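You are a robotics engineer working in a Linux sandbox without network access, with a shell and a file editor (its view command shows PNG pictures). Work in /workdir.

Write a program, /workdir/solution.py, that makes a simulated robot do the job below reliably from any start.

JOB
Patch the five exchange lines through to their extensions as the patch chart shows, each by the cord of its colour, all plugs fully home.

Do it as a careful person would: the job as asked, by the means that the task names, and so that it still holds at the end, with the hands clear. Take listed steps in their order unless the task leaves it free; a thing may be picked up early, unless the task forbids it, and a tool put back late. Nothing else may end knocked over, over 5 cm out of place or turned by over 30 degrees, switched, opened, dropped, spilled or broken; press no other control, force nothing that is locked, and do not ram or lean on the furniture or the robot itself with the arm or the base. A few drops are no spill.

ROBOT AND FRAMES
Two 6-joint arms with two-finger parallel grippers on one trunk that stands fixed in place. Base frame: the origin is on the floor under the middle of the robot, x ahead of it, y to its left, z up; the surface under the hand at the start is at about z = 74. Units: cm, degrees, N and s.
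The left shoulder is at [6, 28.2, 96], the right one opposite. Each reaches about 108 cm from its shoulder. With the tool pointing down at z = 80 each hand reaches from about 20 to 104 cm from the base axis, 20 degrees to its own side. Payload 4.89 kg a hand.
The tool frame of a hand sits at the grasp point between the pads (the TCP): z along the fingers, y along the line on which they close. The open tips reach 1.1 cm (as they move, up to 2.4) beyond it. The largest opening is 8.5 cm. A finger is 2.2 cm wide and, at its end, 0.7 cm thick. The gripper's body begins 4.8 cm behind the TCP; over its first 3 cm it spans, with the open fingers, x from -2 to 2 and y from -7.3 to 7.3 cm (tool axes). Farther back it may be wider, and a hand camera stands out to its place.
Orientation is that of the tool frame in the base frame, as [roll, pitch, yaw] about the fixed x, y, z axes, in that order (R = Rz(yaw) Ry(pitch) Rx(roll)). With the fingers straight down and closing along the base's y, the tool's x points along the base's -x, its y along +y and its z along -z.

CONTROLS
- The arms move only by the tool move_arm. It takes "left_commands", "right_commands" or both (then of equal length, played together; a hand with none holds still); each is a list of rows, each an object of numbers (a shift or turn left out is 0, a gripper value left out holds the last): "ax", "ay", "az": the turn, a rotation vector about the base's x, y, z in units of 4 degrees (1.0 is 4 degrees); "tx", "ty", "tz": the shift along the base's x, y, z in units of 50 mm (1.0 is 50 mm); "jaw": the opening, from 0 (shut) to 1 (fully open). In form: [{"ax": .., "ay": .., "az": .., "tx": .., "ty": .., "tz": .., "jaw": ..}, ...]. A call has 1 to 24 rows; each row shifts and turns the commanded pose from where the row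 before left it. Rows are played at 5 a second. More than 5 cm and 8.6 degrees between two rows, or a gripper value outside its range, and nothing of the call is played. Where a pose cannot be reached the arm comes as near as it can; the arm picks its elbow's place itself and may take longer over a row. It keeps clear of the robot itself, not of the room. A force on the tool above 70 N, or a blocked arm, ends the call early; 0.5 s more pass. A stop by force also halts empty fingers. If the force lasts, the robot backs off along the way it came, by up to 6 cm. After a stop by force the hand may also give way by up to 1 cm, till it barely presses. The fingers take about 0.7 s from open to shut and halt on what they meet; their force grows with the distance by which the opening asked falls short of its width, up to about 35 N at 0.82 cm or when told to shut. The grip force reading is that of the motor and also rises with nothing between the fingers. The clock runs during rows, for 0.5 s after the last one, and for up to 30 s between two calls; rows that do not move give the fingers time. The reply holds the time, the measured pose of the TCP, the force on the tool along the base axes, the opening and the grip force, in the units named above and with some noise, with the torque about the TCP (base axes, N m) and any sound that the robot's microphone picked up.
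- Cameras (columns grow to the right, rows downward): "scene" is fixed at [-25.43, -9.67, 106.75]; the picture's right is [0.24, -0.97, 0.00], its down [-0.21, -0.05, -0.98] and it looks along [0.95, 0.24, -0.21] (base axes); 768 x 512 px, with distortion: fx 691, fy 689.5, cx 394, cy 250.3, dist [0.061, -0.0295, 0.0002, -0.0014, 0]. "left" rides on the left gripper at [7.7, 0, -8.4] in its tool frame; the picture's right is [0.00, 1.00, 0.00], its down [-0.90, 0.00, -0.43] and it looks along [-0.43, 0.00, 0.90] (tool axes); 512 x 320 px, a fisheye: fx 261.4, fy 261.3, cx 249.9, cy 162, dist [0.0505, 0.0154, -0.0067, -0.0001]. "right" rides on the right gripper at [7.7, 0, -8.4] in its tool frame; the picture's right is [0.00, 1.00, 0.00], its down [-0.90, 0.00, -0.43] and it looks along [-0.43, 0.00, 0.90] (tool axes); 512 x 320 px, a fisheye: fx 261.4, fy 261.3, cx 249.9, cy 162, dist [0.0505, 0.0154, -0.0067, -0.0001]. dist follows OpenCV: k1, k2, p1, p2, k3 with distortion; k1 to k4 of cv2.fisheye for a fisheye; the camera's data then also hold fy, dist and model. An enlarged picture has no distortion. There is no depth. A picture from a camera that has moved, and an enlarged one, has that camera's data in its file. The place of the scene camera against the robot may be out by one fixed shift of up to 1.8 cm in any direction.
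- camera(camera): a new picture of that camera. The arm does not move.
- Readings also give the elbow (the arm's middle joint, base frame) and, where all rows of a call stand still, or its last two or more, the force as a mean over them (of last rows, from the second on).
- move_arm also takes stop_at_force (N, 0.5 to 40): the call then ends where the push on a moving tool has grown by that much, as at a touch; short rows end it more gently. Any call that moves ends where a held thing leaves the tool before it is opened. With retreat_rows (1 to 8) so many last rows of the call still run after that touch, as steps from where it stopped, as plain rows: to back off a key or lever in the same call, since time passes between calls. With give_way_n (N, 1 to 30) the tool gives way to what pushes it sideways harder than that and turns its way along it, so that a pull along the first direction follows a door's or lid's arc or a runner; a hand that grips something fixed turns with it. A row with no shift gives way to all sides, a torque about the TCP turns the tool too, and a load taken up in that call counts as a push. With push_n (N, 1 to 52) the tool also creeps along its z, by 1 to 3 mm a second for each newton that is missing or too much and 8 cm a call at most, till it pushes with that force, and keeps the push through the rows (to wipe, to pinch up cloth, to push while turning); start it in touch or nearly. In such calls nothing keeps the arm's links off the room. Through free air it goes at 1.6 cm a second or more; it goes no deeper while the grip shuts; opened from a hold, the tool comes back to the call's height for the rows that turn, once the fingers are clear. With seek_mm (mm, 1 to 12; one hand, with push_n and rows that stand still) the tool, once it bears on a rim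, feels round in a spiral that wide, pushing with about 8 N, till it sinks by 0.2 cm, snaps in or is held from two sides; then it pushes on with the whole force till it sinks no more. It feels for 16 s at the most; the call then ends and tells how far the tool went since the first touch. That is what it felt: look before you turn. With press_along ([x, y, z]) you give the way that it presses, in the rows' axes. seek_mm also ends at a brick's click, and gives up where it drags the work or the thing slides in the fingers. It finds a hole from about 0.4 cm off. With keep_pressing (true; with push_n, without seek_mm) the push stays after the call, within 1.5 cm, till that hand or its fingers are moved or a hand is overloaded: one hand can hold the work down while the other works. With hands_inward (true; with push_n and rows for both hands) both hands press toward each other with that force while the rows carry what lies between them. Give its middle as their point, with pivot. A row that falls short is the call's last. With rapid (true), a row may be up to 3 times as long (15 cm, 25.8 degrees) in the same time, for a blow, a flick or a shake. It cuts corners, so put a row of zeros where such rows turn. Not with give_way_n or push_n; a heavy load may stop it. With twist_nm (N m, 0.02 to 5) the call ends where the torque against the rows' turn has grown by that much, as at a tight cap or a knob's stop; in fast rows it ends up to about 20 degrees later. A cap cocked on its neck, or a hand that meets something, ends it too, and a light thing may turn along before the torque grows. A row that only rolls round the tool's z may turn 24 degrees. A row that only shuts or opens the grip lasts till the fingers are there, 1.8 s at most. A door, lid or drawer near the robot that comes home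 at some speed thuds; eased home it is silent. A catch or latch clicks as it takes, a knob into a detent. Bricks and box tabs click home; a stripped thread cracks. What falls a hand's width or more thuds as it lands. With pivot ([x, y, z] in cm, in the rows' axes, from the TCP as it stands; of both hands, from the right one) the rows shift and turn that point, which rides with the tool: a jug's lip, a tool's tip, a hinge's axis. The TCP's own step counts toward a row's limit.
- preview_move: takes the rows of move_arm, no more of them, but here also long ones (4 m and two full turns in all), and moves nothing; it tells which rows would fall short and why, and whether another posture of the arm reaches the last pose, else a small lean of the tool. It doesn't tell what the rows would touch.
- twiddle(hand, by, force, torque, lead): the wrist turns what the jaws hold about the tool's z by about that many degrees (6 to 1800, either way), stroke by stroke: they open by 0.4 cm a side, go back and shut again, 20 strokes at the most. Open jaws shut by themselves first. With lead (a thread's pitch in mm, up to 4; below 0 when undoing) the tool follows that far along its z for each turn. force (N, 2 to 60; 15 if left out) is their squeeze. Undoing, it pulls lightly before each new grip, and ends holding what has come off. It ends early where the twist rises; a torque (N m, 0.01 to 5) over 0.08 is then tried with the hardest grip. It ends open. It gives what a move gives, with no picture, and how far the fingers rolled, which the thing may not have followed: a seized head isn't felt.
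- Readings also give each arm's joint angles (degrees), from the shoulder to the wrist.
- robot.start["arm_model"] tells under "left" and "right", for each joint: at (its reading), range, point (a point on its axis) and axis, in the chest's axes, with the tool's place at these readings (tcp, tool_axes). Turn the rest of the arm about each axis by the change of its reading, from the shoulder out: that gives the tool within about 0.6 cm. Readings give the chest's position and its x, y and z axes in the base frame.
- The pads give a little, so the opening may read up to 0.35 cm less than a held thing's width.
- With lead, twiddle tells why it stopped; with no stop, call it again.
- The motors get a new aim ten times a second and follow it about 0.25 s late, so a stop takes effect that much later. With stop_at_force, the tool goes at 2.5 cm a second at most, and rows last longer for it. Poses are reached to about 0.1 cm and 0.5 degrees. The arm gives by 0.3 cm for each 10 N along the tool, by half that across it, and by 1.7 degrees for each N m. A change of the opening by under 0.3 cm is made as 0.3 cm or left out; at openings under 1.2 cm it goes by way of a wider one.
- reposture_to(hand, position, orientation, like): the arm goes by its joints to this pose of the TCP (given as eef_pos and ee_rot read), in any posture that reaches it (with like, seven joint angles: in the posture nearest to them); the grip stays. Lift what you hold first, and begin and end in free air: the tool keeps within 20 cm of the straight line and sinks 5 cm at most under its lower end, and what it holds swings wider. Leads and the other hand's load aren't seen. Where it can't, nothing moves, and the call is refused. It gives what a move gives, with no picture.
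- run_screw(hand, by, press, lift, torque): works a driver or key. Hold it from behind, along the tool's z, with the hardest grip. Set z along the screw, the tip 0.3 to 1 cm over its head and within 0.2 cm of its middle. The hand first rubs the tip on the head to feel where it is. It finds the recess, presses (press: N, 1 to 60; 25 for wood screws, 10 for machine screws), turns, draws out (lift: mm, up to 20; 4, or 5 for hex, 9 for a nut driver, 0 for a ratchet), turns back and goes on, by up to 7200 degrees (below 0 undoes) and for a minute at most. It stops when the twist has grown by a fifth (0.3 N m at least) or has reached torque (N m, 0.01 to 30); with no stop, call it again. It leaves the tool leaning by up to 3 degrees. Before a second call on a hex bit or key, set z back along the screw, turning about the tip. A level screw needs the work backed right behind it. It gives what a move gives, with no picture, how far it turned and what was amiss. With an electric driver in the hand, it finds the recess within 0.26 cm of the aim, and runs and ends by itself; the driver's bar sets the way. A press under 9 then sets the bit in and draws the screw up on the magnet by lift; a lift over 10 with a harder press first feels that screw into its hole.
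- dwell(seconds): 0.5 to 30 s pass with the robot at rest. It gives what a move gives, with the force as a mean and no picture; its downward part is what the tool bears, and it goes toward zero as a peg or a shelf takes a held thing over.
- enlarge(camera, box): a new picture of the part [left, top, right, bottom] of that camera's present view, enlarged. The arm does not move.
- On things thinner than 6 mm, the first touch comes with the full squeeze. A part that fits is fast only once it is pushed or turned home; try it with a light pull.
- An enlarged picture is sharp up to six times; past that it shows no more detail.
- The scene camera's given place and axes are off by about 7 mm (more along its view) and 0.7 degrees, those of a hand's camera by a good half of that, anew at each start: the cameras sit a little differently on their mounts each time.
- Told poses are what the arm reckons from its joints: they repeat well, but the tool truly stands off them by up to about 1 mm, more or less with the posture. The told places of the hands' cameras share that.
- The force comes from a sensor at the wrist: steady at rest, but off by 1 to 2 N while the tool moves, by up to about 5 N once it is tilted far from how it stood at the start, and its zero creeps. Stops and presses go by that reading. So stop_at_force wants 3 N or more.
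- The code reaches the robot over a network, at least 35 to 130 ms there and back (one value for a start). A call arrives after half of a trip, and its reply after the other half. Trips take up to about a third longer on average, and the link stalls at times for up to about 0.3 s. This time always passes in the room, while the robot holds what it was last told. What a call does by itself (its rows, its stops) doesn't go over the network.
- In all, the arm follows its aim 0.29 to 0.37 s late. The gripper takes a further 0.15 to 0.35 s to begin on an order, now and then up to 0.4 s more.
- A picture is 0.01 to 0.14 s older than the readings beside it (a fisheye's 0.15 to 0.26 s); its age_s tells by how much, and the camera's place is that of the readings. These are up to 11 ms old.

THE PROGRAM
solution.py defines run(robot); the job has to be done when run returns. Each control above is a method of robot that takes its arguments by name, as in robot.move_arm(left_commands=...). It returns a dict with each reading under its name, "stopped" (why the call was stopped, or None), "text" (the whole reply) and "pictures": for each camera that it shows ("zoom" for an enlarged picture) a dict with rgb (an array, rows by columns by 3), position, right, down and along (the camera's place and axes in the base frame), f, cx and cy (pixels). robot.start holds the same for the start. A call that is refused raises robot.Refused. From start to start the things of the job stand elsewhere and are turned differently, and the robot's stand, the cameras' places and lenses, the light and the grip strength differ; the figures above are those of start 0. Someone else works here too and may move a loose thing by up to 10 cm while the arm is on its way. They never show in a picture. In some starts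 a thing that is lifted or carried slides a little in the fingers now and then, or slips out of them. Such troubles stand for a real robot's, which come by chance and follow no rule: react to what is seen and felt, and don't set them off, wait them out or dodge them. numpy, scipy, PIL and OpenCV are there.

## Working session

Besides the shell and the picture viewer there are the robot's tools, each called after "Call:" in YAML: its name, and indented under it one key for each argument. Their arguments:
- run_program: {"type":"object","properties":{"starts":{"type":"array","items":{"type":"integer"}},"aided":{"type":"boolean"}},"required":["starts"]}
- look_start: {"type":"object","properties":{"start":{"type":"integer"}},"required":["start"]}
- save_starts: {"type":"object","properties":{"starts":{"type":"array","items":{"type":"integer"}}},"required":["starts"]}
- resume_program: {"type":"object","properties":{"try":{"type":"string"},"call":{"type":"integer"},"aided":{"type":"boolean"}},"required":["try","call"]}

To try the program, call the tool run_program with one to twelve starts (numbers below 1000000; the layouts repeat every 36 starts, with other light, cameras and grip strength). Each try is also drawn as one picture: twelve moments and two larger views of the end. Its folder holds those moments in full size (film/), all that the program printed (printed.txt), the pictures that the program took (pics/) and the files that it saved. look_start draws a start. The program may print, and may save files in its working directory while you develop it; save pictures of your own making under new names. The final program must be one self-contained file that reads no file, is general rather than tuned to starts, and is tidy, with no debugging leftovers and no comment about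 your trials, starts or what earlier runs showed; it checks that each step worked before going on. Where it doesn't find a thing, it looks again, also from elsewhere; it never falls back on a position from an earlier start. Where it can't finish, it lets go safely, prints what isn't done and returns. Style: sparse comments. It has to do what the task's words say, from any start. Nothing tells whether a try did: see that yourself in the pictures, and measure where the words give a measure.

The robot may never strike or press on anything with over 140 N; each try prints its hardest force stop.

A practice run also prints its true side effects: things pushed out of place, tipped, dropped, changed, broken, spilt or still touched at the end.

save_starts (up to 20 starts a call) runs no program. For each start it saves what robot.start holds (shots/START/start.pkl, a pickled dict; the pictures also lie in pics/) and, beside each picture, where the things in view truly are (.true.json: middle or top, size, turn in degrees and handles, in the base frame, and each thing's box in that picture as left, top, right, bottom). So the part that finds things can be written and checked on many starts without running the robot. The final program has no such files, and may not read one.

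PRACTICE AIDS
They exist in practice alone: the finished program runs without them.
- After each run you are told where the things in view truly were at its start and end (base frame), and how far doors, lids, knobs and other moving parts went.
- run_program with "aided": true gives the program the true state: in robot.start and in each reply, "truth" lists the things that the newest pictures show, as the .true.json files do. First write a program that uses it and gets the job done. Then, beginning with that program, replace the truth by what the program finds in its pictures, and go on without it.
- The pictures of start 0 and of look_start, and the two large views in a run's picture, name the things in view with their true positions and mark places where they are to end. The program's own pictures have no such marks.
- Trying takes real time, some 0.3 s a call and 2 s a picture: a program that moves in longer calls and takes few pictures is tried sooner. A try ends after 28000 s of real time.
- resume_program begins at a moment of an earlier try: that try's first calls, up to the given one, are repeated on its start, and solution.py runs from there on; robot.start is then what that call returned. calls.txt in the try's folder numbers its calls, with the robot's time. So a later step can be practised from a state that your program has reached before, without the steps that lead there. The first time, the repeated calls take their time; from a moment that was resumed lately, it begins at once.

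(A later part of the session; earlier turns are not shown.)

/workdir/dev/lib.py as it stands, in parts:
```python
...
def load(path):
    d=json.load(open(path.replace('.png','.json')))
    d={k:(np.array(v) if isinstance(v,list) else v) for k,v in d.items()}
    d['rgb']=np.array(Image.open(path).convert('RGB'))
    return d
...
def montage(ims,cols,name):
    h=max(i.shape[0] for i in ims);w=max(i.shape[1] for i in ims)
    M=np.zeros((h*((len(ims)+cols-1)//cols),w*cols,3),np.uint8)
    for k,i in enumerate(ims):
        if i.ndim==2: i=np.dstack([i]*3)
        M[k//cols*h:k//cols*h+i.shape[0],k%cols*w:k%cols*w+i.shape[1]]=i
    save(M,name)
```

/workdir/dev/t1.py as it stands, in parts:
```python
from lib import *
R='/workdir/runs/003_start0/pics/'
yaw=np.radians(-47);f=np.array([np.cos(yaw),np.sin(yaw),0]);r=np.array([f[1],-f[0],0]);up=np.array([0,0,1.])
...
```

View /workdir/view/a.png

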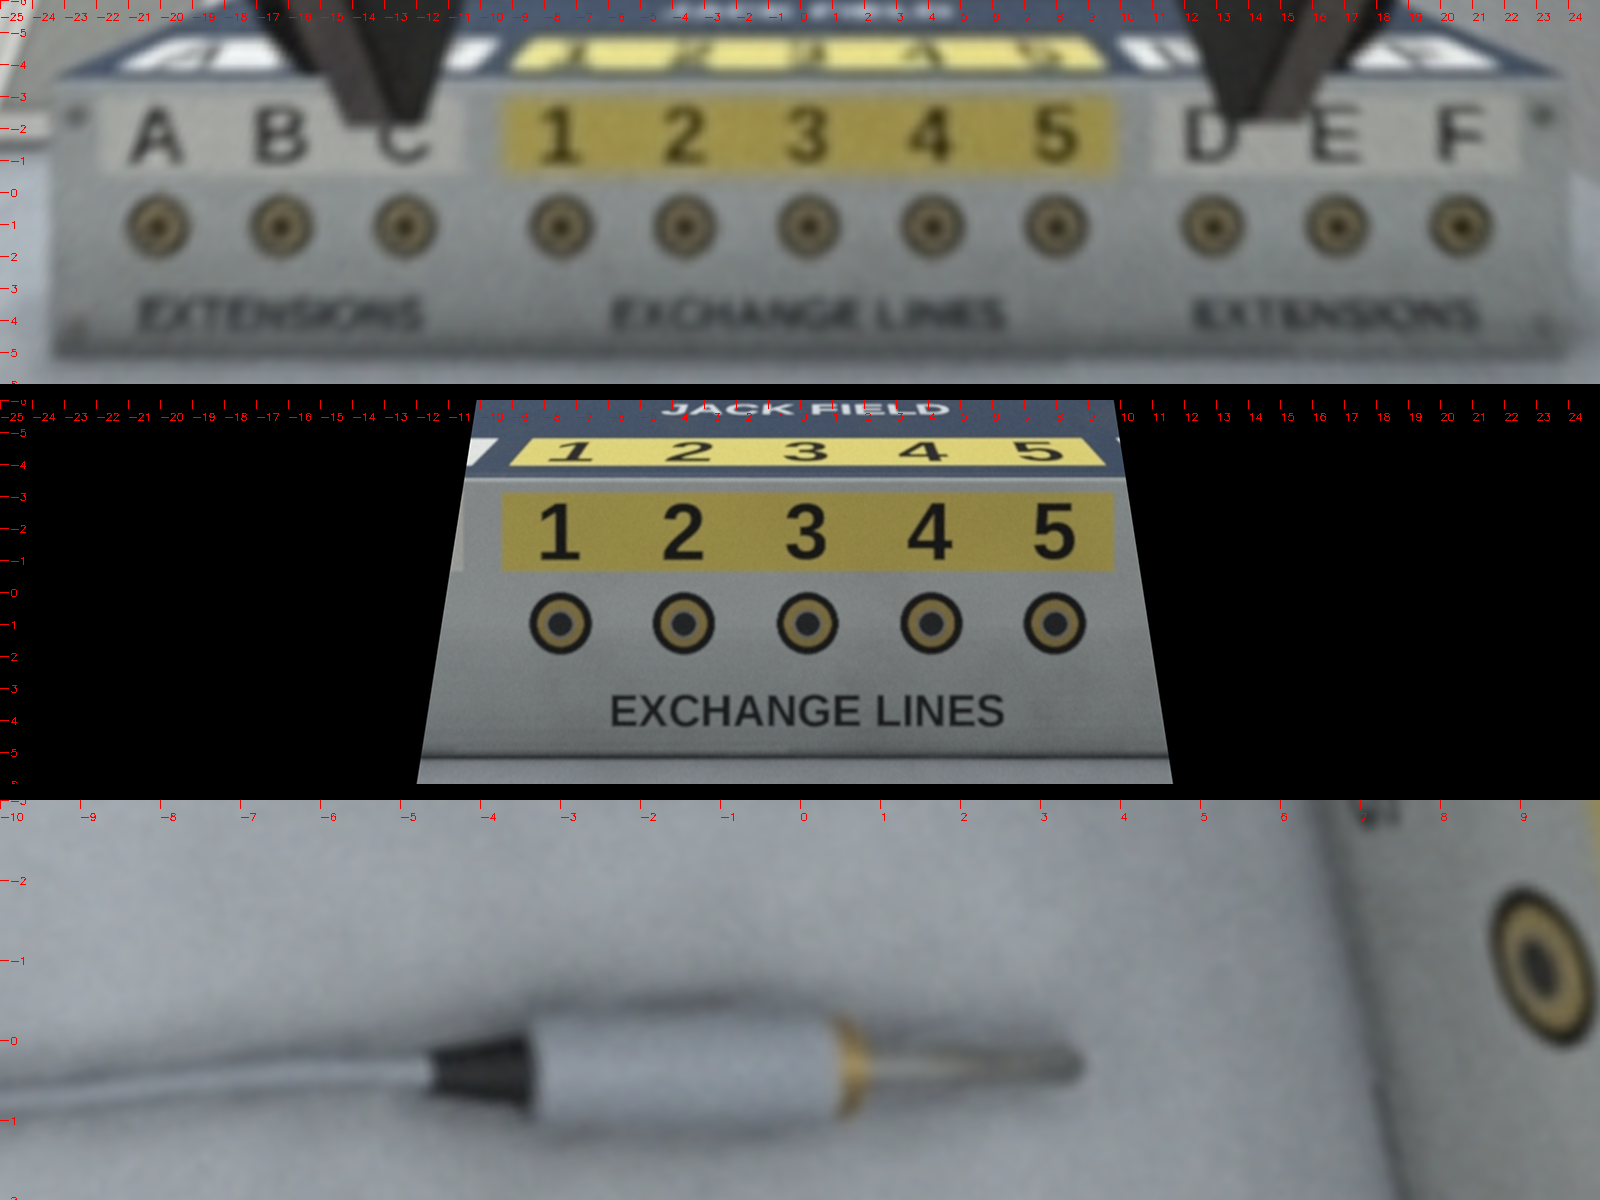

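```bash
cd /workdir; cat > dev/t2.py <<'E'
from lib import *
for s in range(36):
    th={}
    for c in ['scene','left','right']:
        for t in json.load(open(f'/workdir/shots/{s}/pics/000_{c}.true.json'))['things']:
            th[(t['name'],tuple(t['centre']))]=t
    F=[t for t in th.values() if t['name'] in('jack field','patch chart')][0]
    if F['name']!='jack field': print(s,F)
    yaw=F['yaw']+90;a=np.radians(yaw);f=np.array([np.cos(a),np.sin(a),0]);r=np.array([f[1],-f[0],0])
    o=np.array(F['centre'])-5.5*f
    out=[]
    for t in th.values():
        if t['name']=='jack plug':
            d=np.array(t['centre'])-o
            out.append('%3.0f,%2.0f,%3.0f%s'%(d@r,-d@f,(t['yaw']+90-yaw+180)%360-180,'' if abs(t['tilt']-90)<2 and t['centre'][2]<74.8 else '*%d/%.1f'%(t['tilt'],t['centre'][2])))
    print('%2d'%s,'|'.join(out))
E
cd dev; python3 t2.py
```

```text
 0 -18,10,  1|-14, 9,  7| -9,13,-13| -4,15,-15|  2, 7,-13|  7, 8,-13| 13,10,-18| 18,11,-18| 25, 7,-12| 31, 9,-12
 1 -24,12, 12|-20,12, 14|-10,11,-24| -7,15,-25| -0, 9,-10|  5, 9,-10| 10,12, 11| 15,11, 11| 24,11, 13| 29,11, 13
 2 -23,11,-32|-19,14,-32|-11, 8,-15| -6,10,-15|  1,11,  3|  6,10,  3| 13, 9,  8| 18, 8,  8| 24,12,  5| 29,13,  5
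 3 -27, 7,  1|-22, 7,  1|-14,10, 25| -8, 8, 28| -1, 9,-26|  4,13,-24|  9,10, 17| 14, 8, 17| 22, 9,  9| 28, 9,  9
 4 -23,11,  0|-18,10,  0| -9,11,-10| -4,13,-10|  1,12,-15|  6,13,-15| 12,12, -7| 18,12, -7| 23, 9,  3| 28, 9,  3
 5 -23,11, 20|-17, 9, 20| -8, 9, -8| -3,11,-13|  4,10,  5|  9, 9,  5| 13,12,-176| 18,12,149| 26,13,-25| 30,16,-27
 6 -27,10, -3|-21, 9, -3|-15,14, 16|-10,14, 16| -3,14, 17|  2,12, 22|  8, 8, -1| 14, 8, -5| 18, 6, 13| 24, 6, 13
7 {'name': 'patch chart', 'centre': [81.4, -28.6, 89.6], 'size': [42.0, 19.3, 31.1], 'yaw': -132.0, 'tilt': 0, 'foot_top_z': [74.0, 105.1], 'box': [-9, 84, 305, 348]}
 7 -36,28,-16|-31,29,-16|-22,32,-16|-17,34,-16|-12,31, -8| -6,31, -8|  1,33,-10|  7,33,-10| 11,32,  1| 17,32,  1
 8 -21, 8, -1|-16, 8, -1|-11,14, 16| -6,13, 16| -0,13, 13|  5,11, 13| 12,11, -5| 17,11, -6| 21,10, -1| 26,10, -1
 9 -24, 7,-20|-19, 8,-20|-13, 9, 27| -8, 7, 26| -1, 7,-10|  5, 8,-10|  8,13, -5| 14,13, -2| 20,11,-37| 24,14,-35
10 -29, 5,-19|-23, 6,-19|-18,11, -3|-13,13,  1| -8,14,-17| -2,14,-14|  4,12,  7|  9,11,  7| 15,13, 14| 20,13, 14
11 -26, 9,-16|-20,10,-16|-14,16,  6| -9,17,  6| -2,16, -8|  3,16, -8|  9,14,  4| 15,13,  1| 19,10, -4| 24,11, -5
12 -26,10,  7|-20, 9,  7|-12, 9,  7| -6, 9,  7| -2, 7,  2|  4, 6,  2|  9,10,  3| 14, 9,  3| 21,12,  4| 26,13,  4
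13 -26,12,  3|-20,11,  3|-14,11, 15| -7,12, 15| -3,13, -3|  2,12, -3|  9,10, 11| 14, 9, 11| 20,11, 17| 25,10, 17
14 -29,10, 14|-23, 9, 14|-12,10, -6| -7,11, -6| -2,11,  2|  4,11,  2| 11,13, 21| 15,11, 23| 22,11,-24*88/74.7| 28,15,-31
15 -32, 6,-11|-27, 7,-11|-18,12,  0|-13,13,  0| -8, 8, -2| -2, 8, -2|  5,13,-10| 10,13,-10| 17,12,  0| 22,13,  0
16 -26, 8,-23|-21,10,-23|-14, 9, -7| -8,11, -7| -2, 9,-21|  3,11,-21| 10,10, -4| 15,10,  1| 22,20,-140| 29,18,171*94/74.9
17 -29,15, 17|-24,13, 17|-15,10, 15|-10, 9, 15| -5,11,  6|  1,10,  6|  8,12, -3| 13,12, -3| 18,10, -5| 23,11, -5
18 -29,10,-15|-24,11,-15|-14,10, -6| -9,12, -6| -5,10,  4|  1, 9,  4|  6,14,-11| 12,15,-12| 17,11, 10| 23,11, 10
19 {'name': 'patch chart', 'centre': [81.8, -18.6, 89.6], 'size': [42.0, 19.3, 31.1], 'yaw': -136.0, 'tilt': 0, 'foot_top_z': [74.0, 105.1], 'box': [17, 80, 345, 336]}
19 -26,30, -7|-21,30, -7|-12,32, 19| -7,31, 15| -2,24, -5|  4,24, -5| 10,27, -6| 15,27, -6| 21,33, 28| 26,31, 28
20 -25,15,-34|-20,17,-34|-15, 7,  3| -9, 8,  6| -5,11, -5| -0, 9, -4|  4,10, -8|  9,10, -8| 18,15,  4| 23,15,  5
21 -31, 6,-14|-25, 7,-14|-18, 8, 19|-13, 7, 19| -7, 8, -2| -2, 8, -2|  3, 9,-15|  8,10,-15| 17, 8,-21| 22,11,-21
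22 -27, 9, 15|-22, 8, 11|-12, 7,-23|-10, 8,-13|  1,10, 17|  6, 7, 19| 11,12,-11| 17,12,-11| 22,13,-19| 27,16,-19
23 -26, 8, -4|-21, 9,-12|-13,13,-19| -8,15,-23| -1, 8, -2|  4, 8, -2| 11,15,  0| 17,14,  0| 23,12, -5| 29,14, -5
24 {'name': 'patch chart', 'centre': [84.3, -31.1, 89.6], 'size': [42.0, 19.3, 31.1], 'yaw': -135.0, 'tilt': 0, 'foot_top_z': [74.0, 105.1], 'box': [32, 90, 355, 365]}
24 -30,31,-23|-25,32,-23|-20,28, 14|-14,28, 14| -9,31, 12| -4,29, 12|  2,32, 11|  8,30, 11| 13,34, 13| 18,34, 13
25 -27,15,  8|-22,14,  6|-15,10,-27|-10,14,-24| -5,10, -9|  0,11, -9|  7,13,-17| 12,14,-17| 16,14, -2| 22,15, -2
26 -28,12, 13|-23,11, 13|-14,12, -4| -9,13, -4| -3,10,  9|  2, 9,  9|  8,10,  4| 13, 9,  4| 20, 8,  8| 25, 8,  8
27 -24,13,-18|-18,14,-18|-14, 6,  0| -9, 7,  0| -1, 8, -1|  5, 8, -1| 10,15, 10| 15,14, 10| 22,10,  6| 28,10,  6
28 -27, 5,-16|-22, 6,-16|-10, 7, -1| -5, 8, -1| -0, 7, -9|  5, 8, -9| 10,11,-16| 16,12,-16| 22,12,  1| 27,13,  1
29 -25, 6,-37|-20, 9,-37|-11,10,  5| -6,11,  5| -0,14, -4|  5,14, -4| 10, 9,-15| 15,10,-15| 20,14,  2| 25,14,  2
30 -32,-3,  0|-27,-4,  0|-20, 7,-20|-15, 9,-20| -7,14, 13| -1,13, 14|  4,13,  3| 10,11,  1| 17,12, -9| 22,14, -9
31 -32,10, 29|-27, 7, 30|-19,12, 13|-14,11,  8| -4,15, -1|  1,15, -1|  5, 7, -5| 10, 7, -5| 17, 9, 13| 23, 8, 13
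32 {'name': 'patch chart', 'centre': [77.9, -24.2, 89.6], 'size': [42.0, 19.3, 31.1], 'yaw': -139.0, 'tilt': 0, 'foot_top_z': [74.0, 105.1], 'box': [-6, 99, 297, 347]}
32 -28,30,-16|-22,31,-16|-15,33, 12| -9,32, 12| -4,33,  2|  1,32,  2|  7,32, 15| 12,31, 15| 17,26, 24| 22,25, 24
33 -21, 9, 18|-16, 7, 18|-11,14, -8| -6,15, -9| -0,12,-17|  5,13,-17| 12,12,  1| 17,12,  1| 23, 6,  6| 29, 7,  6
34 -29, 5,-22|-24, 7,-22|-17,11, 12|-12,10, 12| -3,13, -8|  2,13, -8|  7, 8,  3| 13, 7,  3| 19,13, 16| 24,12, 16
35 -29, 6, -6|-24, 6, -6|-17, 9, 12|-11, 9,  8| -6, 9,  2| -1, 8,  2|  5,18, 16| 10,16, 16| 19, 9, -8| 25,10, -8
```

```bash
cd /workdir; cat > dev/base.py <<'E'
import numpy as np, pickle, time
from scipy.spatial.transform import Rotation as Ro
UP = np.array([0, 0, 1.0])
def rot(rpy): return Ro.from_euler('xyz', rpy, degrees=True).as_matrix()
def hd(yaw): return np.array([np.cos(np.radians(yaw)), np.sin(np.radians(yaw)), 0])
def tool(yaw, lean):
    f = hd(yaw); a = np.radians(lean)
    z = f*np.sin(a) - UP*np.cos(a); x = -f*np.cos(a) - UP*np.sin(a)
    return np.column_stack([x, np.cross(z, x), z])
CAM = np.array([7.7, 0, -8.4])
def cam_pose(at, target):
    d = np.array(target)-at
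    yaw = np.degrees(np.arctan2(d[1], d[0])); lean = np.degrees(np.arctan2(np.hypot(d[0], d[1]), -d[2]))-25.5
    R = tool(yaw, lean)
    return at-R@CAM, R
class Bot:
    def __init__(s, robot):
        s.r = robot; s.last = robot.start
        s.cmd = {h: s.pose(h) for h in ('left', 'right')}
    def pose(s, h): return np.array(s.last[h+'_eef_pos']), rot(s.last[h+'_ee_rot'])
    def go(s, h, p=None, R=None, step=4.0, jaw=None, hold=0, tag='', **kw):
        p0, R0 = s.cmd[h]
        p = p0 if p is None else np.array(p, float); R = R0 if R is None else R
        d = p-p0; w = Ro.from_matrix(R@R0.T).as_rotvec(degrees=True)
        n = int(max(1, np.ceil(np.linalg.norm(d)/step), np.ceil(np.linalg.norm(w)/8)))
        row = dict(zip(['tx','ty','tz','ax','ay','az'], map(float, np.r_[d/n/5, w/n/4])))
        if jaw is not None: row['jaw'] = jaw
        rows = [row]*n+[{'tx': 0}]*hold
        while rows:
            s.last = s.r.move_arm(**{h+'_commands': rows[:24]}, **kw); rows = rows[24:]
            if s.last['stopped']: break
        p1, R1 = s.pose(h)
        s.cmd[h] = (p1, R1) if s.last['stopped'] or 'push_n' in kw else (p, R)
        L = s.last
        print(tag, h, np.round(p1-p, 2), Ro.from_matrix(R1@R.T).as_rotvec(degrees=True).round(2), L['stopped'], L['clock'], 'F', L[h+'_wrist_force'], 'T', L[h+'_ft_torque'], 'w', L[h+'_gripper_width'], L[h+'_grasp_force'],
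              [l for l in L['text'].split('\n') if not l.startswith(('left', 'right', 'chest', 'clock'))])
    def zoom(s, h, P, half):
        p, R = s.pose(h)
        q = R.T@(np.array(P)-p)-CAM
        x, y, z = q[1], q@[-0.902, 0, -0.431], q@[-0.431, 0, 0.902]
        r = np.hypot(x, y)+1e-9; t = np.arctan2(r, z); k = t*(1+0.05*t*t)/r*261
        u, v = np.clip(250+x*k, half, 512-half), np.clip(162+y*k, half, 320-half)
        return s.r.enlarge(camera=h, box=[int(u-half), int(v-half), int(u+half), int(v+half)])
E
cat dev/base.py > solution.py; cat >> solution.py <<'E'

def run(robot):
    b = Bot(robot)
    tr = robot.start['truth']
    F = [t for t in tr if t['name'] == 'jack field'][0]
    yaw = F['yaw']+90
    f = hd(yaw); r = np.array([f[1], -f[0], 0])
    o = np.array(F['centre'])-5.5*f; o[2] = 74
    W = lambda u, v, w: o+u*r-v*f+w*UP
    P = [t for t in tr if t['name'] == 'jack plug']
    b.go('right', *cam_pose(W(48, 10, 18), W(10, 5, 3)))
    for plug, u in ((P[5], 16.2), (P[4], 7.6)):
        lean = 10
        py = plug['yaw']+90; d = hd(py); R = tool(py, lean)
        g = np.array(plug['centre'])-1.3*d
        tcp = g-R[:, 2]*1.55
        b.go('left', tcp+10*UP, R, jaw=0.4, hold=2, tag='over')
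        b.zoom('left', g, 60)
        b.go('left', tcp+1*UP, hold=2, tag='near')
        b.go('left', tcp, hold=2, stop_at_force=5, tag='down')
        b.zoom('left', g, 60); b.zoom('right', g, 43)
        b.go('left', jaw=0, hold=3, tag='shut')
        b.zoom('left', g+1.5*d, 60); b.zoom('right', g, 43)
        b.go('left', tcp+7*UP, tag='lift')
        R = tool(yaw, lean)
        pre = W(u, 5.4+1.0, 4.2)-R[:, 2]*1.55
        b.go('left', pre+3.5*UP-3*f, R, tag='carry')
        b.go('left', pre, hold=3, tag='pre')
        b.zoom('left', W(u, 2.5, 4.2), 50); b.zoom('right', W(u, 4, 4.2), 43)
        b.go('left', pre+4.5*f, stop_at_force=8, step=0.5, tag='touch')
        b.zoom('left', W(u, 1.5, 4.2), 50); b.zoom('right', W(u, 4, 4.2), 43)
        b.go('left', hold=2, push_n=35, seek_mm=4, press_along=list(f), tag='seek')
        print((b.pose('left')[0]-pre)@np.column_stack([r, f, UP]))
        b.zoom('left', W(u, 1.5, 4.2), 50); b.zoom('right', W(u, 4, 4.2), 43)
        b.go('left', jaw=0.28, hold=2, tag='open')
        b.go('left', b.pose('left')[0]+10*UP, hold=2, tag='up')
        b.zoom('left', W(u, 4, 4.2), 100); b.zoom('right', W(u, 4, 4.2), 80)
E
cat > dev/mz.py <<'E'
import sys
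from lib import *
run=sorted(glob.glob('/workdir/runs/'+sys.argv[1]+'*'))[-1]
fs=[f for f in sorted(glob.glob(run+'/pics/*.png')) if not f.split('/')[-1].startswith('000')]
sel=eval(sys.argv[2]) if len(sys.argv)>2 else range(len(fs))
cols=int(sys.argv[3]) if len(sys.argv)>3 else 5
sz=int(sys.argv[4]) if len(sys.argv)>4 else 380
ims=[]
for i in sel:
    if i>=len(fs): break
    im=np.array(Image.open(fs[i]).convert('RGB')); k=sz/max(im.shape[:2]); im=cv2.resize(im,None,fx=k,fy=k,interpolation=cv2.INTER_AREA)
    cv2.putText(im,'%d:'%i+fs[i].split('/')[-1][:-4],(4,16),0,0.55,(255,0,0),2); ims.append(im)
montage(ims,cols,'a'); print(len(fs))
E
```

```text
(no output)
```

Call:
run_program:
  starts: [0]
  aided: true

```text
start 0: the program ran to its end; ended at 64 s after 49 calls; force stops 0; side effects: none; picture: runs/004_start0/film.png
truly, at the start (base frame, cm): patch cord middle [62.4, 27.9, 74.4]; jack plug middle [73.0, 21.2, 74.7], turned -136.0 degrees; jack plug middle [70.4, 17.8, 74.7], turned -130.0 degrees; patch cord middle [55.7, 26.7, 74.4]; jack plug middle [64.1, 16.5, 74.7], turned -150.0 degrees; jack plug middle [59.3, 14.6, 74.7], turned -152.0 degrees; patch cord middle [51.6, 14.6, 74.3]; jack plug middle [60.3, 5.2, 74.7], turned -150.0 degrees; jack plug middle [55.9, 2.1, 74.7], turned -150.0 degrees; patch cord middle [42.5, 9.7, 74.3]; jack plug middle [50.2, -0.4, 74.7], turned -155.0 degrees; jack plug middle [45.4, -3.0, 74.7], turned -155.0 degrees; patch cord middle [34.0, -0.9, 74.3]; jack plug middle [43.0, -10.7, 74.7], turned -149.0 degrees; jack plug middle [37.9, -12.8, 74.7], turned -149.0 degrees; jack field middle [70.3, -2.8, 78.4], turned -137.0 degrees
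truly, at the end (base frame, cm): patch cord middle [62.4, 27.9, 74.4]; jack plug middle [73.0, 21.2, 74.7], turned -136.0 degrees; jack plug middle [70.4, 17.8, 74.7], turned -130.0 degrees; patch cord middle [55.7, 26.7, 74.4]; jack plug middle [64.1, 16.5, 74.7], turned -150.0 degrees; jack plug middle [59.3, 14.6, 74.7], turned -152.0 degrees; patch cord middle [47.6, 4.6, 75.4]; jack plug middle [62.0, 5.3, 74.7], turned -107.0 degrees; jack plug middle [54.0, -9.0, 78.2], turned -137.0 degrees; patch cord middle [42.5, 9.7, 74.3]; jack plug middle [50.2, -0.4, 74.7], turned -155.0 degrees; jack plug middle [45.4, -3.0, 74.7], turned -155.0 degrees; patch cord middle [34.0, -0.9, 74.3]; jack plug middle [43.0, -10.7, 74.7], turned -149.0 degrees; jack plug middle [37.9, -12.8, 74.7], turned -149.0 degrees; jack field middle [70.3, -2.8, 78.4], turned -137.0 degrees
nd): the force on the tool changed by as much as was asked; the commanded pose now lies on the row's line, as far along as the tool got"]
seek left [ 2.46 -2.5   0.51] [ 6.68  6.48 -0.02] stopped in row 3 (left hand): it sank and bears again, or is held from two sides; the commanded pose is now the measured one 24.2 F [-1.6, 0.5, 0.9] T [-0.02, -0.04, 0.0] w 1.44 34.6 ['the left tool went since the first touch: [2.43, -2.51, 0.43]', 'heard: snap', 'stopped in row 3 (left hand): it sank and bears again, or is held from two sides; the commanded pose is now the measured one']
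[-0.0481218   4.50452615  0.39354798]
open left [-0.01  0.    0.  ] [0. 0. 0.] None 26.0 F [-0.2, 0.0, 0.0] T [-0.02, -0.02, 0.02] w 2.38 0.1 []
up left [ 0.03 -0.03 -0.03] [0. 0. 0.] None 27.7 F [0.0, 0.1, -0.4] T [-0.01, 0.01, 0.0] w 2.38 0.0 []
over left [-0.01 -0.06  0.03] [ 0.05 -0.09  0.02] None 29.9 F [0.0, -0.7, 0.3] T [0.09, 0.0, 0.01] w 3.35 0.1 []
near left [ 0.05 -0.17  0.43] [-0.27  0.07  0.06] None 31.7 F [-2.1, -1.4, 12.9] T [-0.01, 0.27, 0.02] w 3.46 2.5 []
down left [ 0.12 -0.12  1.41] [ 0.  -0.   0.1] stopped in row 1 (left hand): the force on the tool changed by as much as was asked; the commanded pose now lies on the row's line, as far along as the tool got 32.7 F [0.0, -1.4, 2.9] T [0.08, 0.05, 0.01] w 3.46 0.8 ["stopped in row 1 (left hand): the force on the tool changed by as much as was asked; the commanded pose now lies on the row's line, as far along as the tool got"]
shut left [-0.04  0.1   0.19] [-0.19  0.12 -0.03] None 35.1 F [0.0, -0.7, 4.5] T [0.12, 0.05, 0.01] w 0.0 28.0 []
lift left [-0.09  0.07 -0.01] [-0.19  0.12 -0.03] None 36.4 F [0.0, -0.7, -0.4] T [0.08, 0.01, 0.0] w 0.0 28.5 []
carry left [-0.15  0.1  -0.1 ] [-0.01 -0.28 -0.16] None 37.5 F [0.5, -0.2, -0.2] T [0.02, 0.08, -0.01] w 0.0 28.1 []
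pre left [-0.14  0.07 -0.02] [-0.08 -0.21 -0.28] None 39.2 F [0.0, -0.6, 0.2] T [0.07, 0.01, 0.02] w 0.0 28.7 []
touch left [-0.16  0.02 -0.07] [-0.01 -0.14 -0.28] None 41.8 F [-0.2, -0.4, 0.2] T [0.05, -0.01, 0.0] w 0.0 28.1 []
seek left [ 0.38 -0.61  0.1 ] [ 0.11  0.91 -0.2 ] None 60.0 F [-9.4, 4.2, 0.2] T [0.17, 0.17, -0.01] w 0.0 27.7 ['the left tool went since the first touch: [-0.02, -0.05, 0.07]']
[0.13615174 5.20119541 0.10354798]
open left [0.   0.   0.01] [ 0.07  0.07 -0.  ] None 62.2 F [-0.4, -0.4, 0.2] T [0.04, -0.04, 0.02] w 2.41 0.0 []
up left [ 0.25 -0.05  0.14] [-0.31 -0.55 -0.07] None 63.9 F [0.0, -0.8, -0.3] T [0.08, 0.0, 0.01] w 2.41 0.0 []
```

```bash
cd /workdir; head -10 runs/004_start0/printed.txt | cut -c1-330; cd dev; python3 mz.py 004 "range(15)"
```

```text
 right [2.11 0.54 1.49] [-1.4   3.9  -3.45] None 2.1 F [0.2, 0.9, 0.1] T [-0.12, 0.0, -0.04] w 8.53 0.0 []
over left [ 0.03 -0.04  0.  ] [0.17 0.1  0.2 ] None 5.0 F [0.0, -0.3, 0.5] T [0.05, 0.01, 0.01] w 3.38 0.1 []
near left [ 0.04 -0.03 -0.02] [0.12 0.19 0.18] None 6.7 F [0.1, -0.6, 0.5] T [0.08, 0.02, 0.01] w 3.38 0.1 []
down left [ 0.06 -0.06  0.25] [0.17 0.1  0.2 ] stopped in row 3 (left hand): the force on the tool changed by as much as was asked; the commanded pose now lies on the row's line, as far along as the tool got 8.2 F [0.0, -1.0, 1.0] T [0.12, 0.01, 0.01] w 3.38 0.0 ["stopped in row 3 (left hand): the force on the tool changed by as
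shut left [0.03 0.04 0.09] [0. 0. 0.] None 10.4 F [0.8, -0.4, 3.0] T [0.1, 0.03, 0.01] w 1.44 34.8 []
lift left [ 0.01  0.1  -0.02] [-0.05  0.09 -0.02] None 11.6 F [-0.2, -0.7, -0.3] T [0.09, -0.03, 0.0] w 1.44 35.3 []
carry left [-0.05  0.04  0.02] [-0.22 -0.2  -0.  ] None 12.8 F [0.2, -0.2, -0.2] T [0.04, 0.04, 0.0] w 1.44 34.7 []
pre left [-0.   -0.   -0.01] [-0.07 -0.07 -0.1 ] None 14.5 F [-0.4, -0.3, 0.2] T [0.04, -0.03, 0.02] w 1.44 34.9 []
touch left [-2.42  2.53 -0.12] [ 0.01  0.14 -0.12] stopped in row 5 (left hand): the force on the tool changed by as much as was asked; the commanded pose now lies on the row's line, as far along as the tool got 16.1 F [-0.5, -0.1, 0.0] T [0.04, -0.04, 0.01] w 1.44 34.6 ["stopped in row 5 (left hand): the force on the tool chang
seek left [ 2.46 -2.5   0.51] [ 6.68  6.48 -0.02] stopped in row 3 (left hand): it sank and bears again, or is held from two sides; the commanded pose is now the measured one 24.2 F [-1.6, 0.5, 0.9] T [-0.02, -0.04, 0.0] w 1.44 34.6 ['the left tool went since the first touch: [2.43, -2.51, 0.43]', 'heard: snap', 'stopped in row 
26
```

View /workdir/view/a.png

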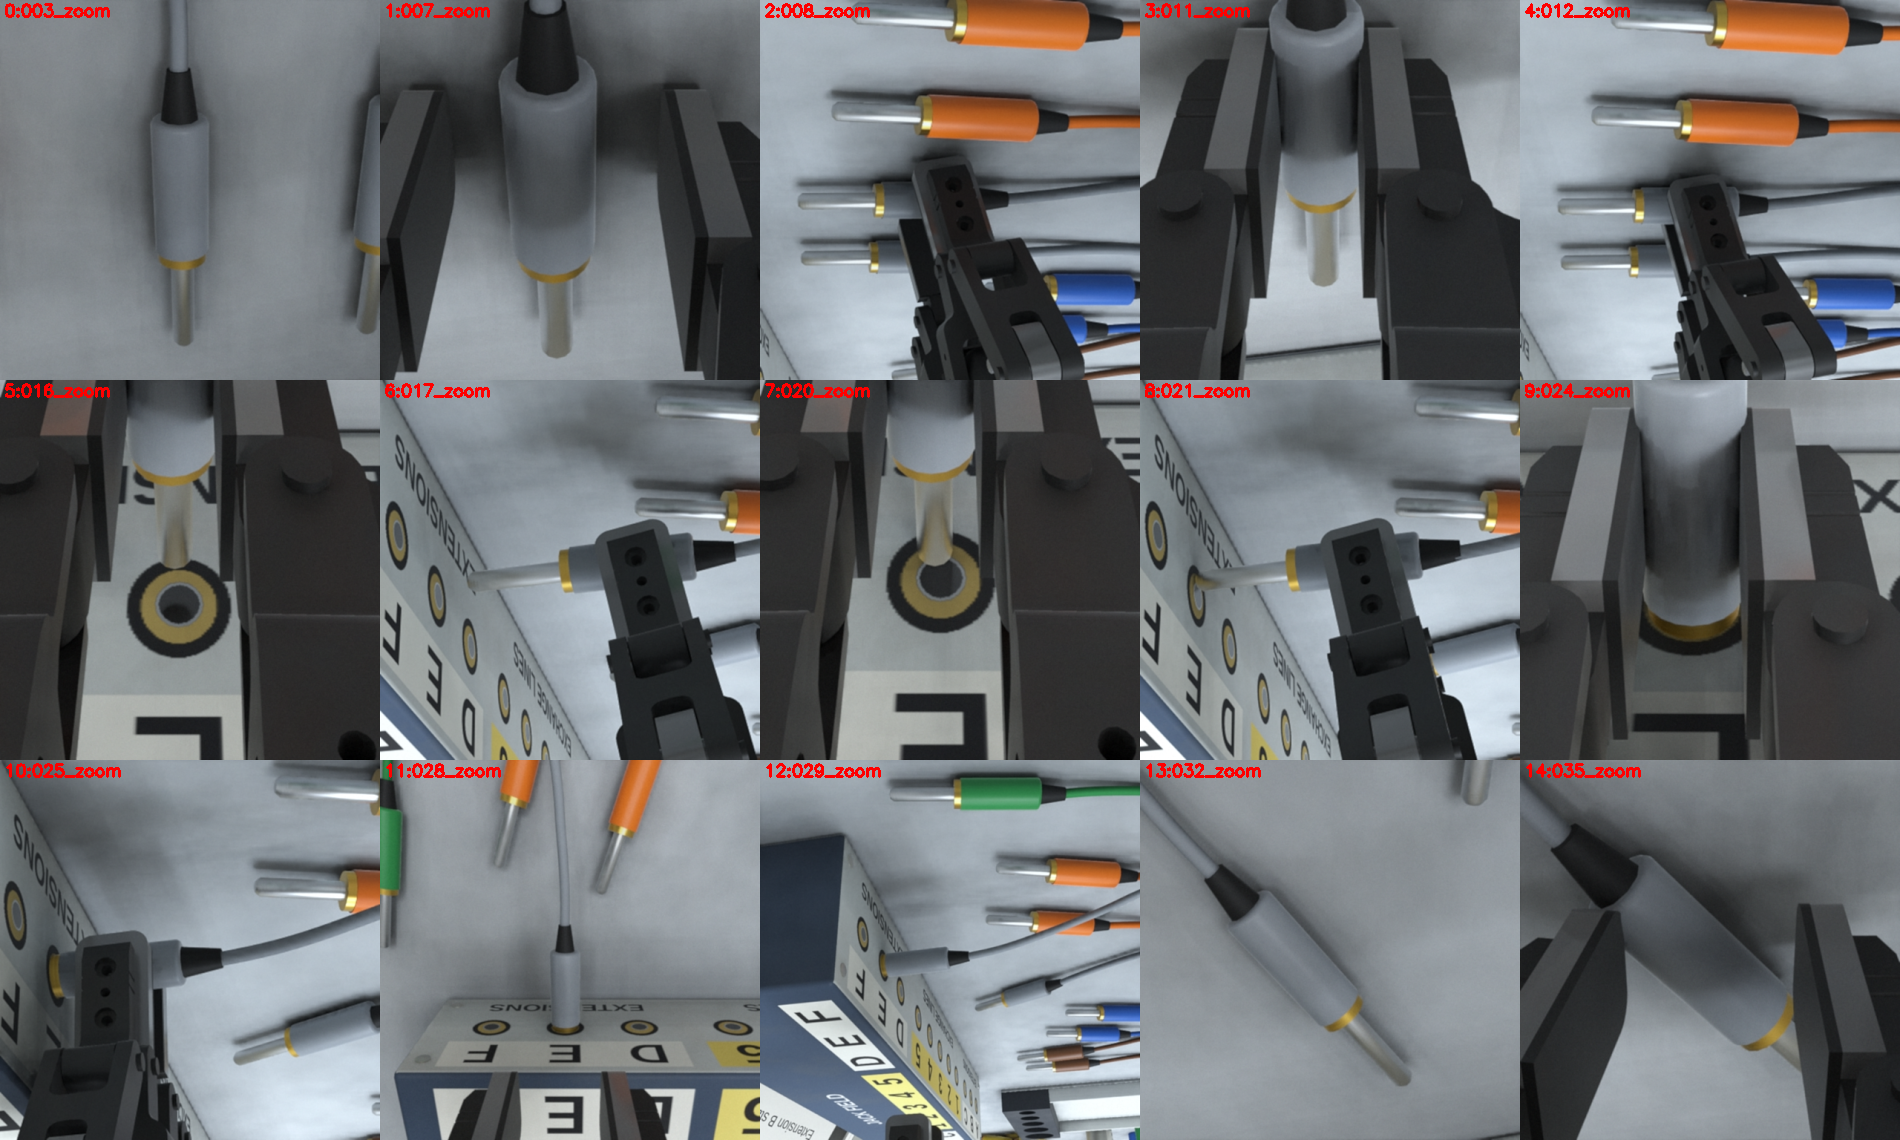

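```bash
cd /workdir; cat >> dev/base.py <<'E'

def project(p, P):
    Q = np.asarray(P, float)-p['position']
    return np.stack([p['cx']+p['f']*(Q@p['right'])/(Q@p['along']), p['cy']+p['f']*(Q@p['down'])/(Q@p['along'])], -1)
REC = []
def rec(b, res, tag):
    d = dict(res['pictures']['zoom']); d['truth'] = res.get('truth'); d['tag'] = tag
    d['tool'] = b.pose('left'); d['cmd'] = b.cmd['left']; d['width'] = b.last['left_gripper_width']
    REC.append(d); pickle.dump(REC, open('rec.pkl', 'wb'))
    return d
E
sed -i "s/        print(tag, h, np.round/        if tag: print(tag, np.round/; s/Ro.from_matrix(R1@R.T).as_rotvec(degrees=True).round(2), L\['stopped'\], L/Ro.from_matrix(R1@R.T).as_rotvec(degrees=True).round(1), L/; s/\[l for l in L\['text'\]/[l[:70] for l in L['text']/" dev/base.py
cat > dev/aided1.py <<'E'

ORDER = [(3, (1, -3.8), (0, -20)), (2, (1, 16.2), (0, 7.6)), (1, (1, 12.4), (0, -7.6)), (0, (1, 3.8), (0, -12.4)), (4, (0, 0), (1, 20))]
def run(robot):
    np.set_printoptions(precision=2, suppress=True)
    b = Bot(robot)
    b.go('right', [42, -48, 112], tool(0, 0))
    b.go('left', [52, 12, 108], tool(-45, -5), hold=2)
    tr = robot.camera(camera='left')['truth']
    F = [t for t in tr if t['name'] == 'jack field'][0]
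    yaw = F['yaw']+90
    f = hd(yaw); r = np.array([f[1], -f[0], 0]); B = np.column_stack([r, -f, UP])
    o = np.array(F['centre'])-5.5*f; o[2] = 74
    W = lambda u, v, w: o+u*r-v*f+w*UP
    def overview():
        b.go('left', b.cmd['left'][0]*[1, 1, 0]+[0, 0, 92])
        b.go('left', W(0, 10, 40), tool(yaw, -13), jaw=1, hold=3)
        d = rec(b, robot.enlarge(camera='left', box=[50, 20, 450, 300]), 'all')
        P = [t for t in d['truth'] if t['name'] == 'jack plug']
        print(' | '.join('%.1f %.1f %.1f %d %d' % (*((np.array(t['centre'])-o)@B), (t['yaw']+90-yaw+180) % 360-180, t['tilt']) for t in P))
        return P
    def nearest(d, c):
        return min([t for t in d['truth'] if t['name'] == 'jack plug'], key=lambda t: np.linalg.norm(np.array(t['centre'])-c))
    for k, *steps in ORDER:
        for i, u in steps:
            P = overview()
            if len(P) < 10: return
            plug = P[2*k+i]; c = np.array(plug['centre'])
            print('== cord', k, i, u)
            b.go('left', c+14*UP, tool(yaw, 0), hold=3)
            z = rec(b, b.zoom('left', c, 75), 'near')
            py = plug['yaw']+90
            dark = [z['rgb'][tuple(np.clip(project(z, c+s*3.4*hd(py)), 0, 511).astype(int)[::-1])].mean() for s in (-1, 1)]
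            if dark[1] < dark[0]: py += 180
            d = hd(py); R = tool(py, 0)
            g = c-1.3*d
            b.go('left', g+8*UP, R, jaw=0.33, hold=3)
            rec(b, b.zoom('left', g, 80), 'over')
            b.go('left', g+4*UP)
            b.go('left', g+1.8*UP, hold=2, stop_at_force=5, tag='down')
            b.go('left', jaw=0, hold=3, tag='shut')
            z = rec(b, b.zoom('left', g, 70), 'shut')
            if b.last['left_gripper_width'] < 1.2:
                b.go('left', jaw=0.33); continue
            b.go('left', b.cmd['left'][0]+5.5*UP, step=2)
            R = tool(yaw, 0)
            p = (b.cmd['left'][0]-o)@B
            b.go('left', W(p[0], max(p[1], 11), 8.5), R, step=2)
            b.go('left', W(u, 11, 8.5), step=2, tag='carry')
            b.go('left', W(u, 6.9, 6.0), step=2, hold=3)
            z = rec(b, b.zoom('left', W(u, 6.2, 4.2), 70), 'held')
            t = nearest(z, W(u, 5.6, 4.2))
            print('held', (np.array(t['centre'])-b.pose('left')[0])@B, t['yaw']+90-yaw, t['tilt'])
            e = W(u, 5.1, 4.2)-np.array(t['centre'])
            b.go('left', b.cmd['left'][0]+e, hold=3)
            rec(b, b.zoom('left', W(u, 1, 4.2), 43), 'pre')
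            pre = b.cmd['left'][0]
            b.go('left', pre+4.4*f, stop_at_force=6, step=0.4, tag='touch')
            print('went', (b.pose('left')[0]-pre)@B)
            rec(b, b.zoom('left', W(u, 1, 4.2), 43), 'touch')
            if (b.pose('left')[0]-pre)@f > 1.8:
                b.go('left', pre+5*f, stop_at_force=35, step=0.3, tag='push')
            else:
                b.go('left', hold=2, push_n=35, seek_mm=4, press_along=list(f), tag='seek')
            print('went', (b.pose('left')[0]-pre)@B)
            rec(b, b.zoom('left', W(u, 1.5, 4.2), 70), 'in')
            b.go('left', jaw=0.28, hold=2)
    overview()
E
cat dev/base.py dev/aided1.py > solution.py
```

```text
(no output)
```

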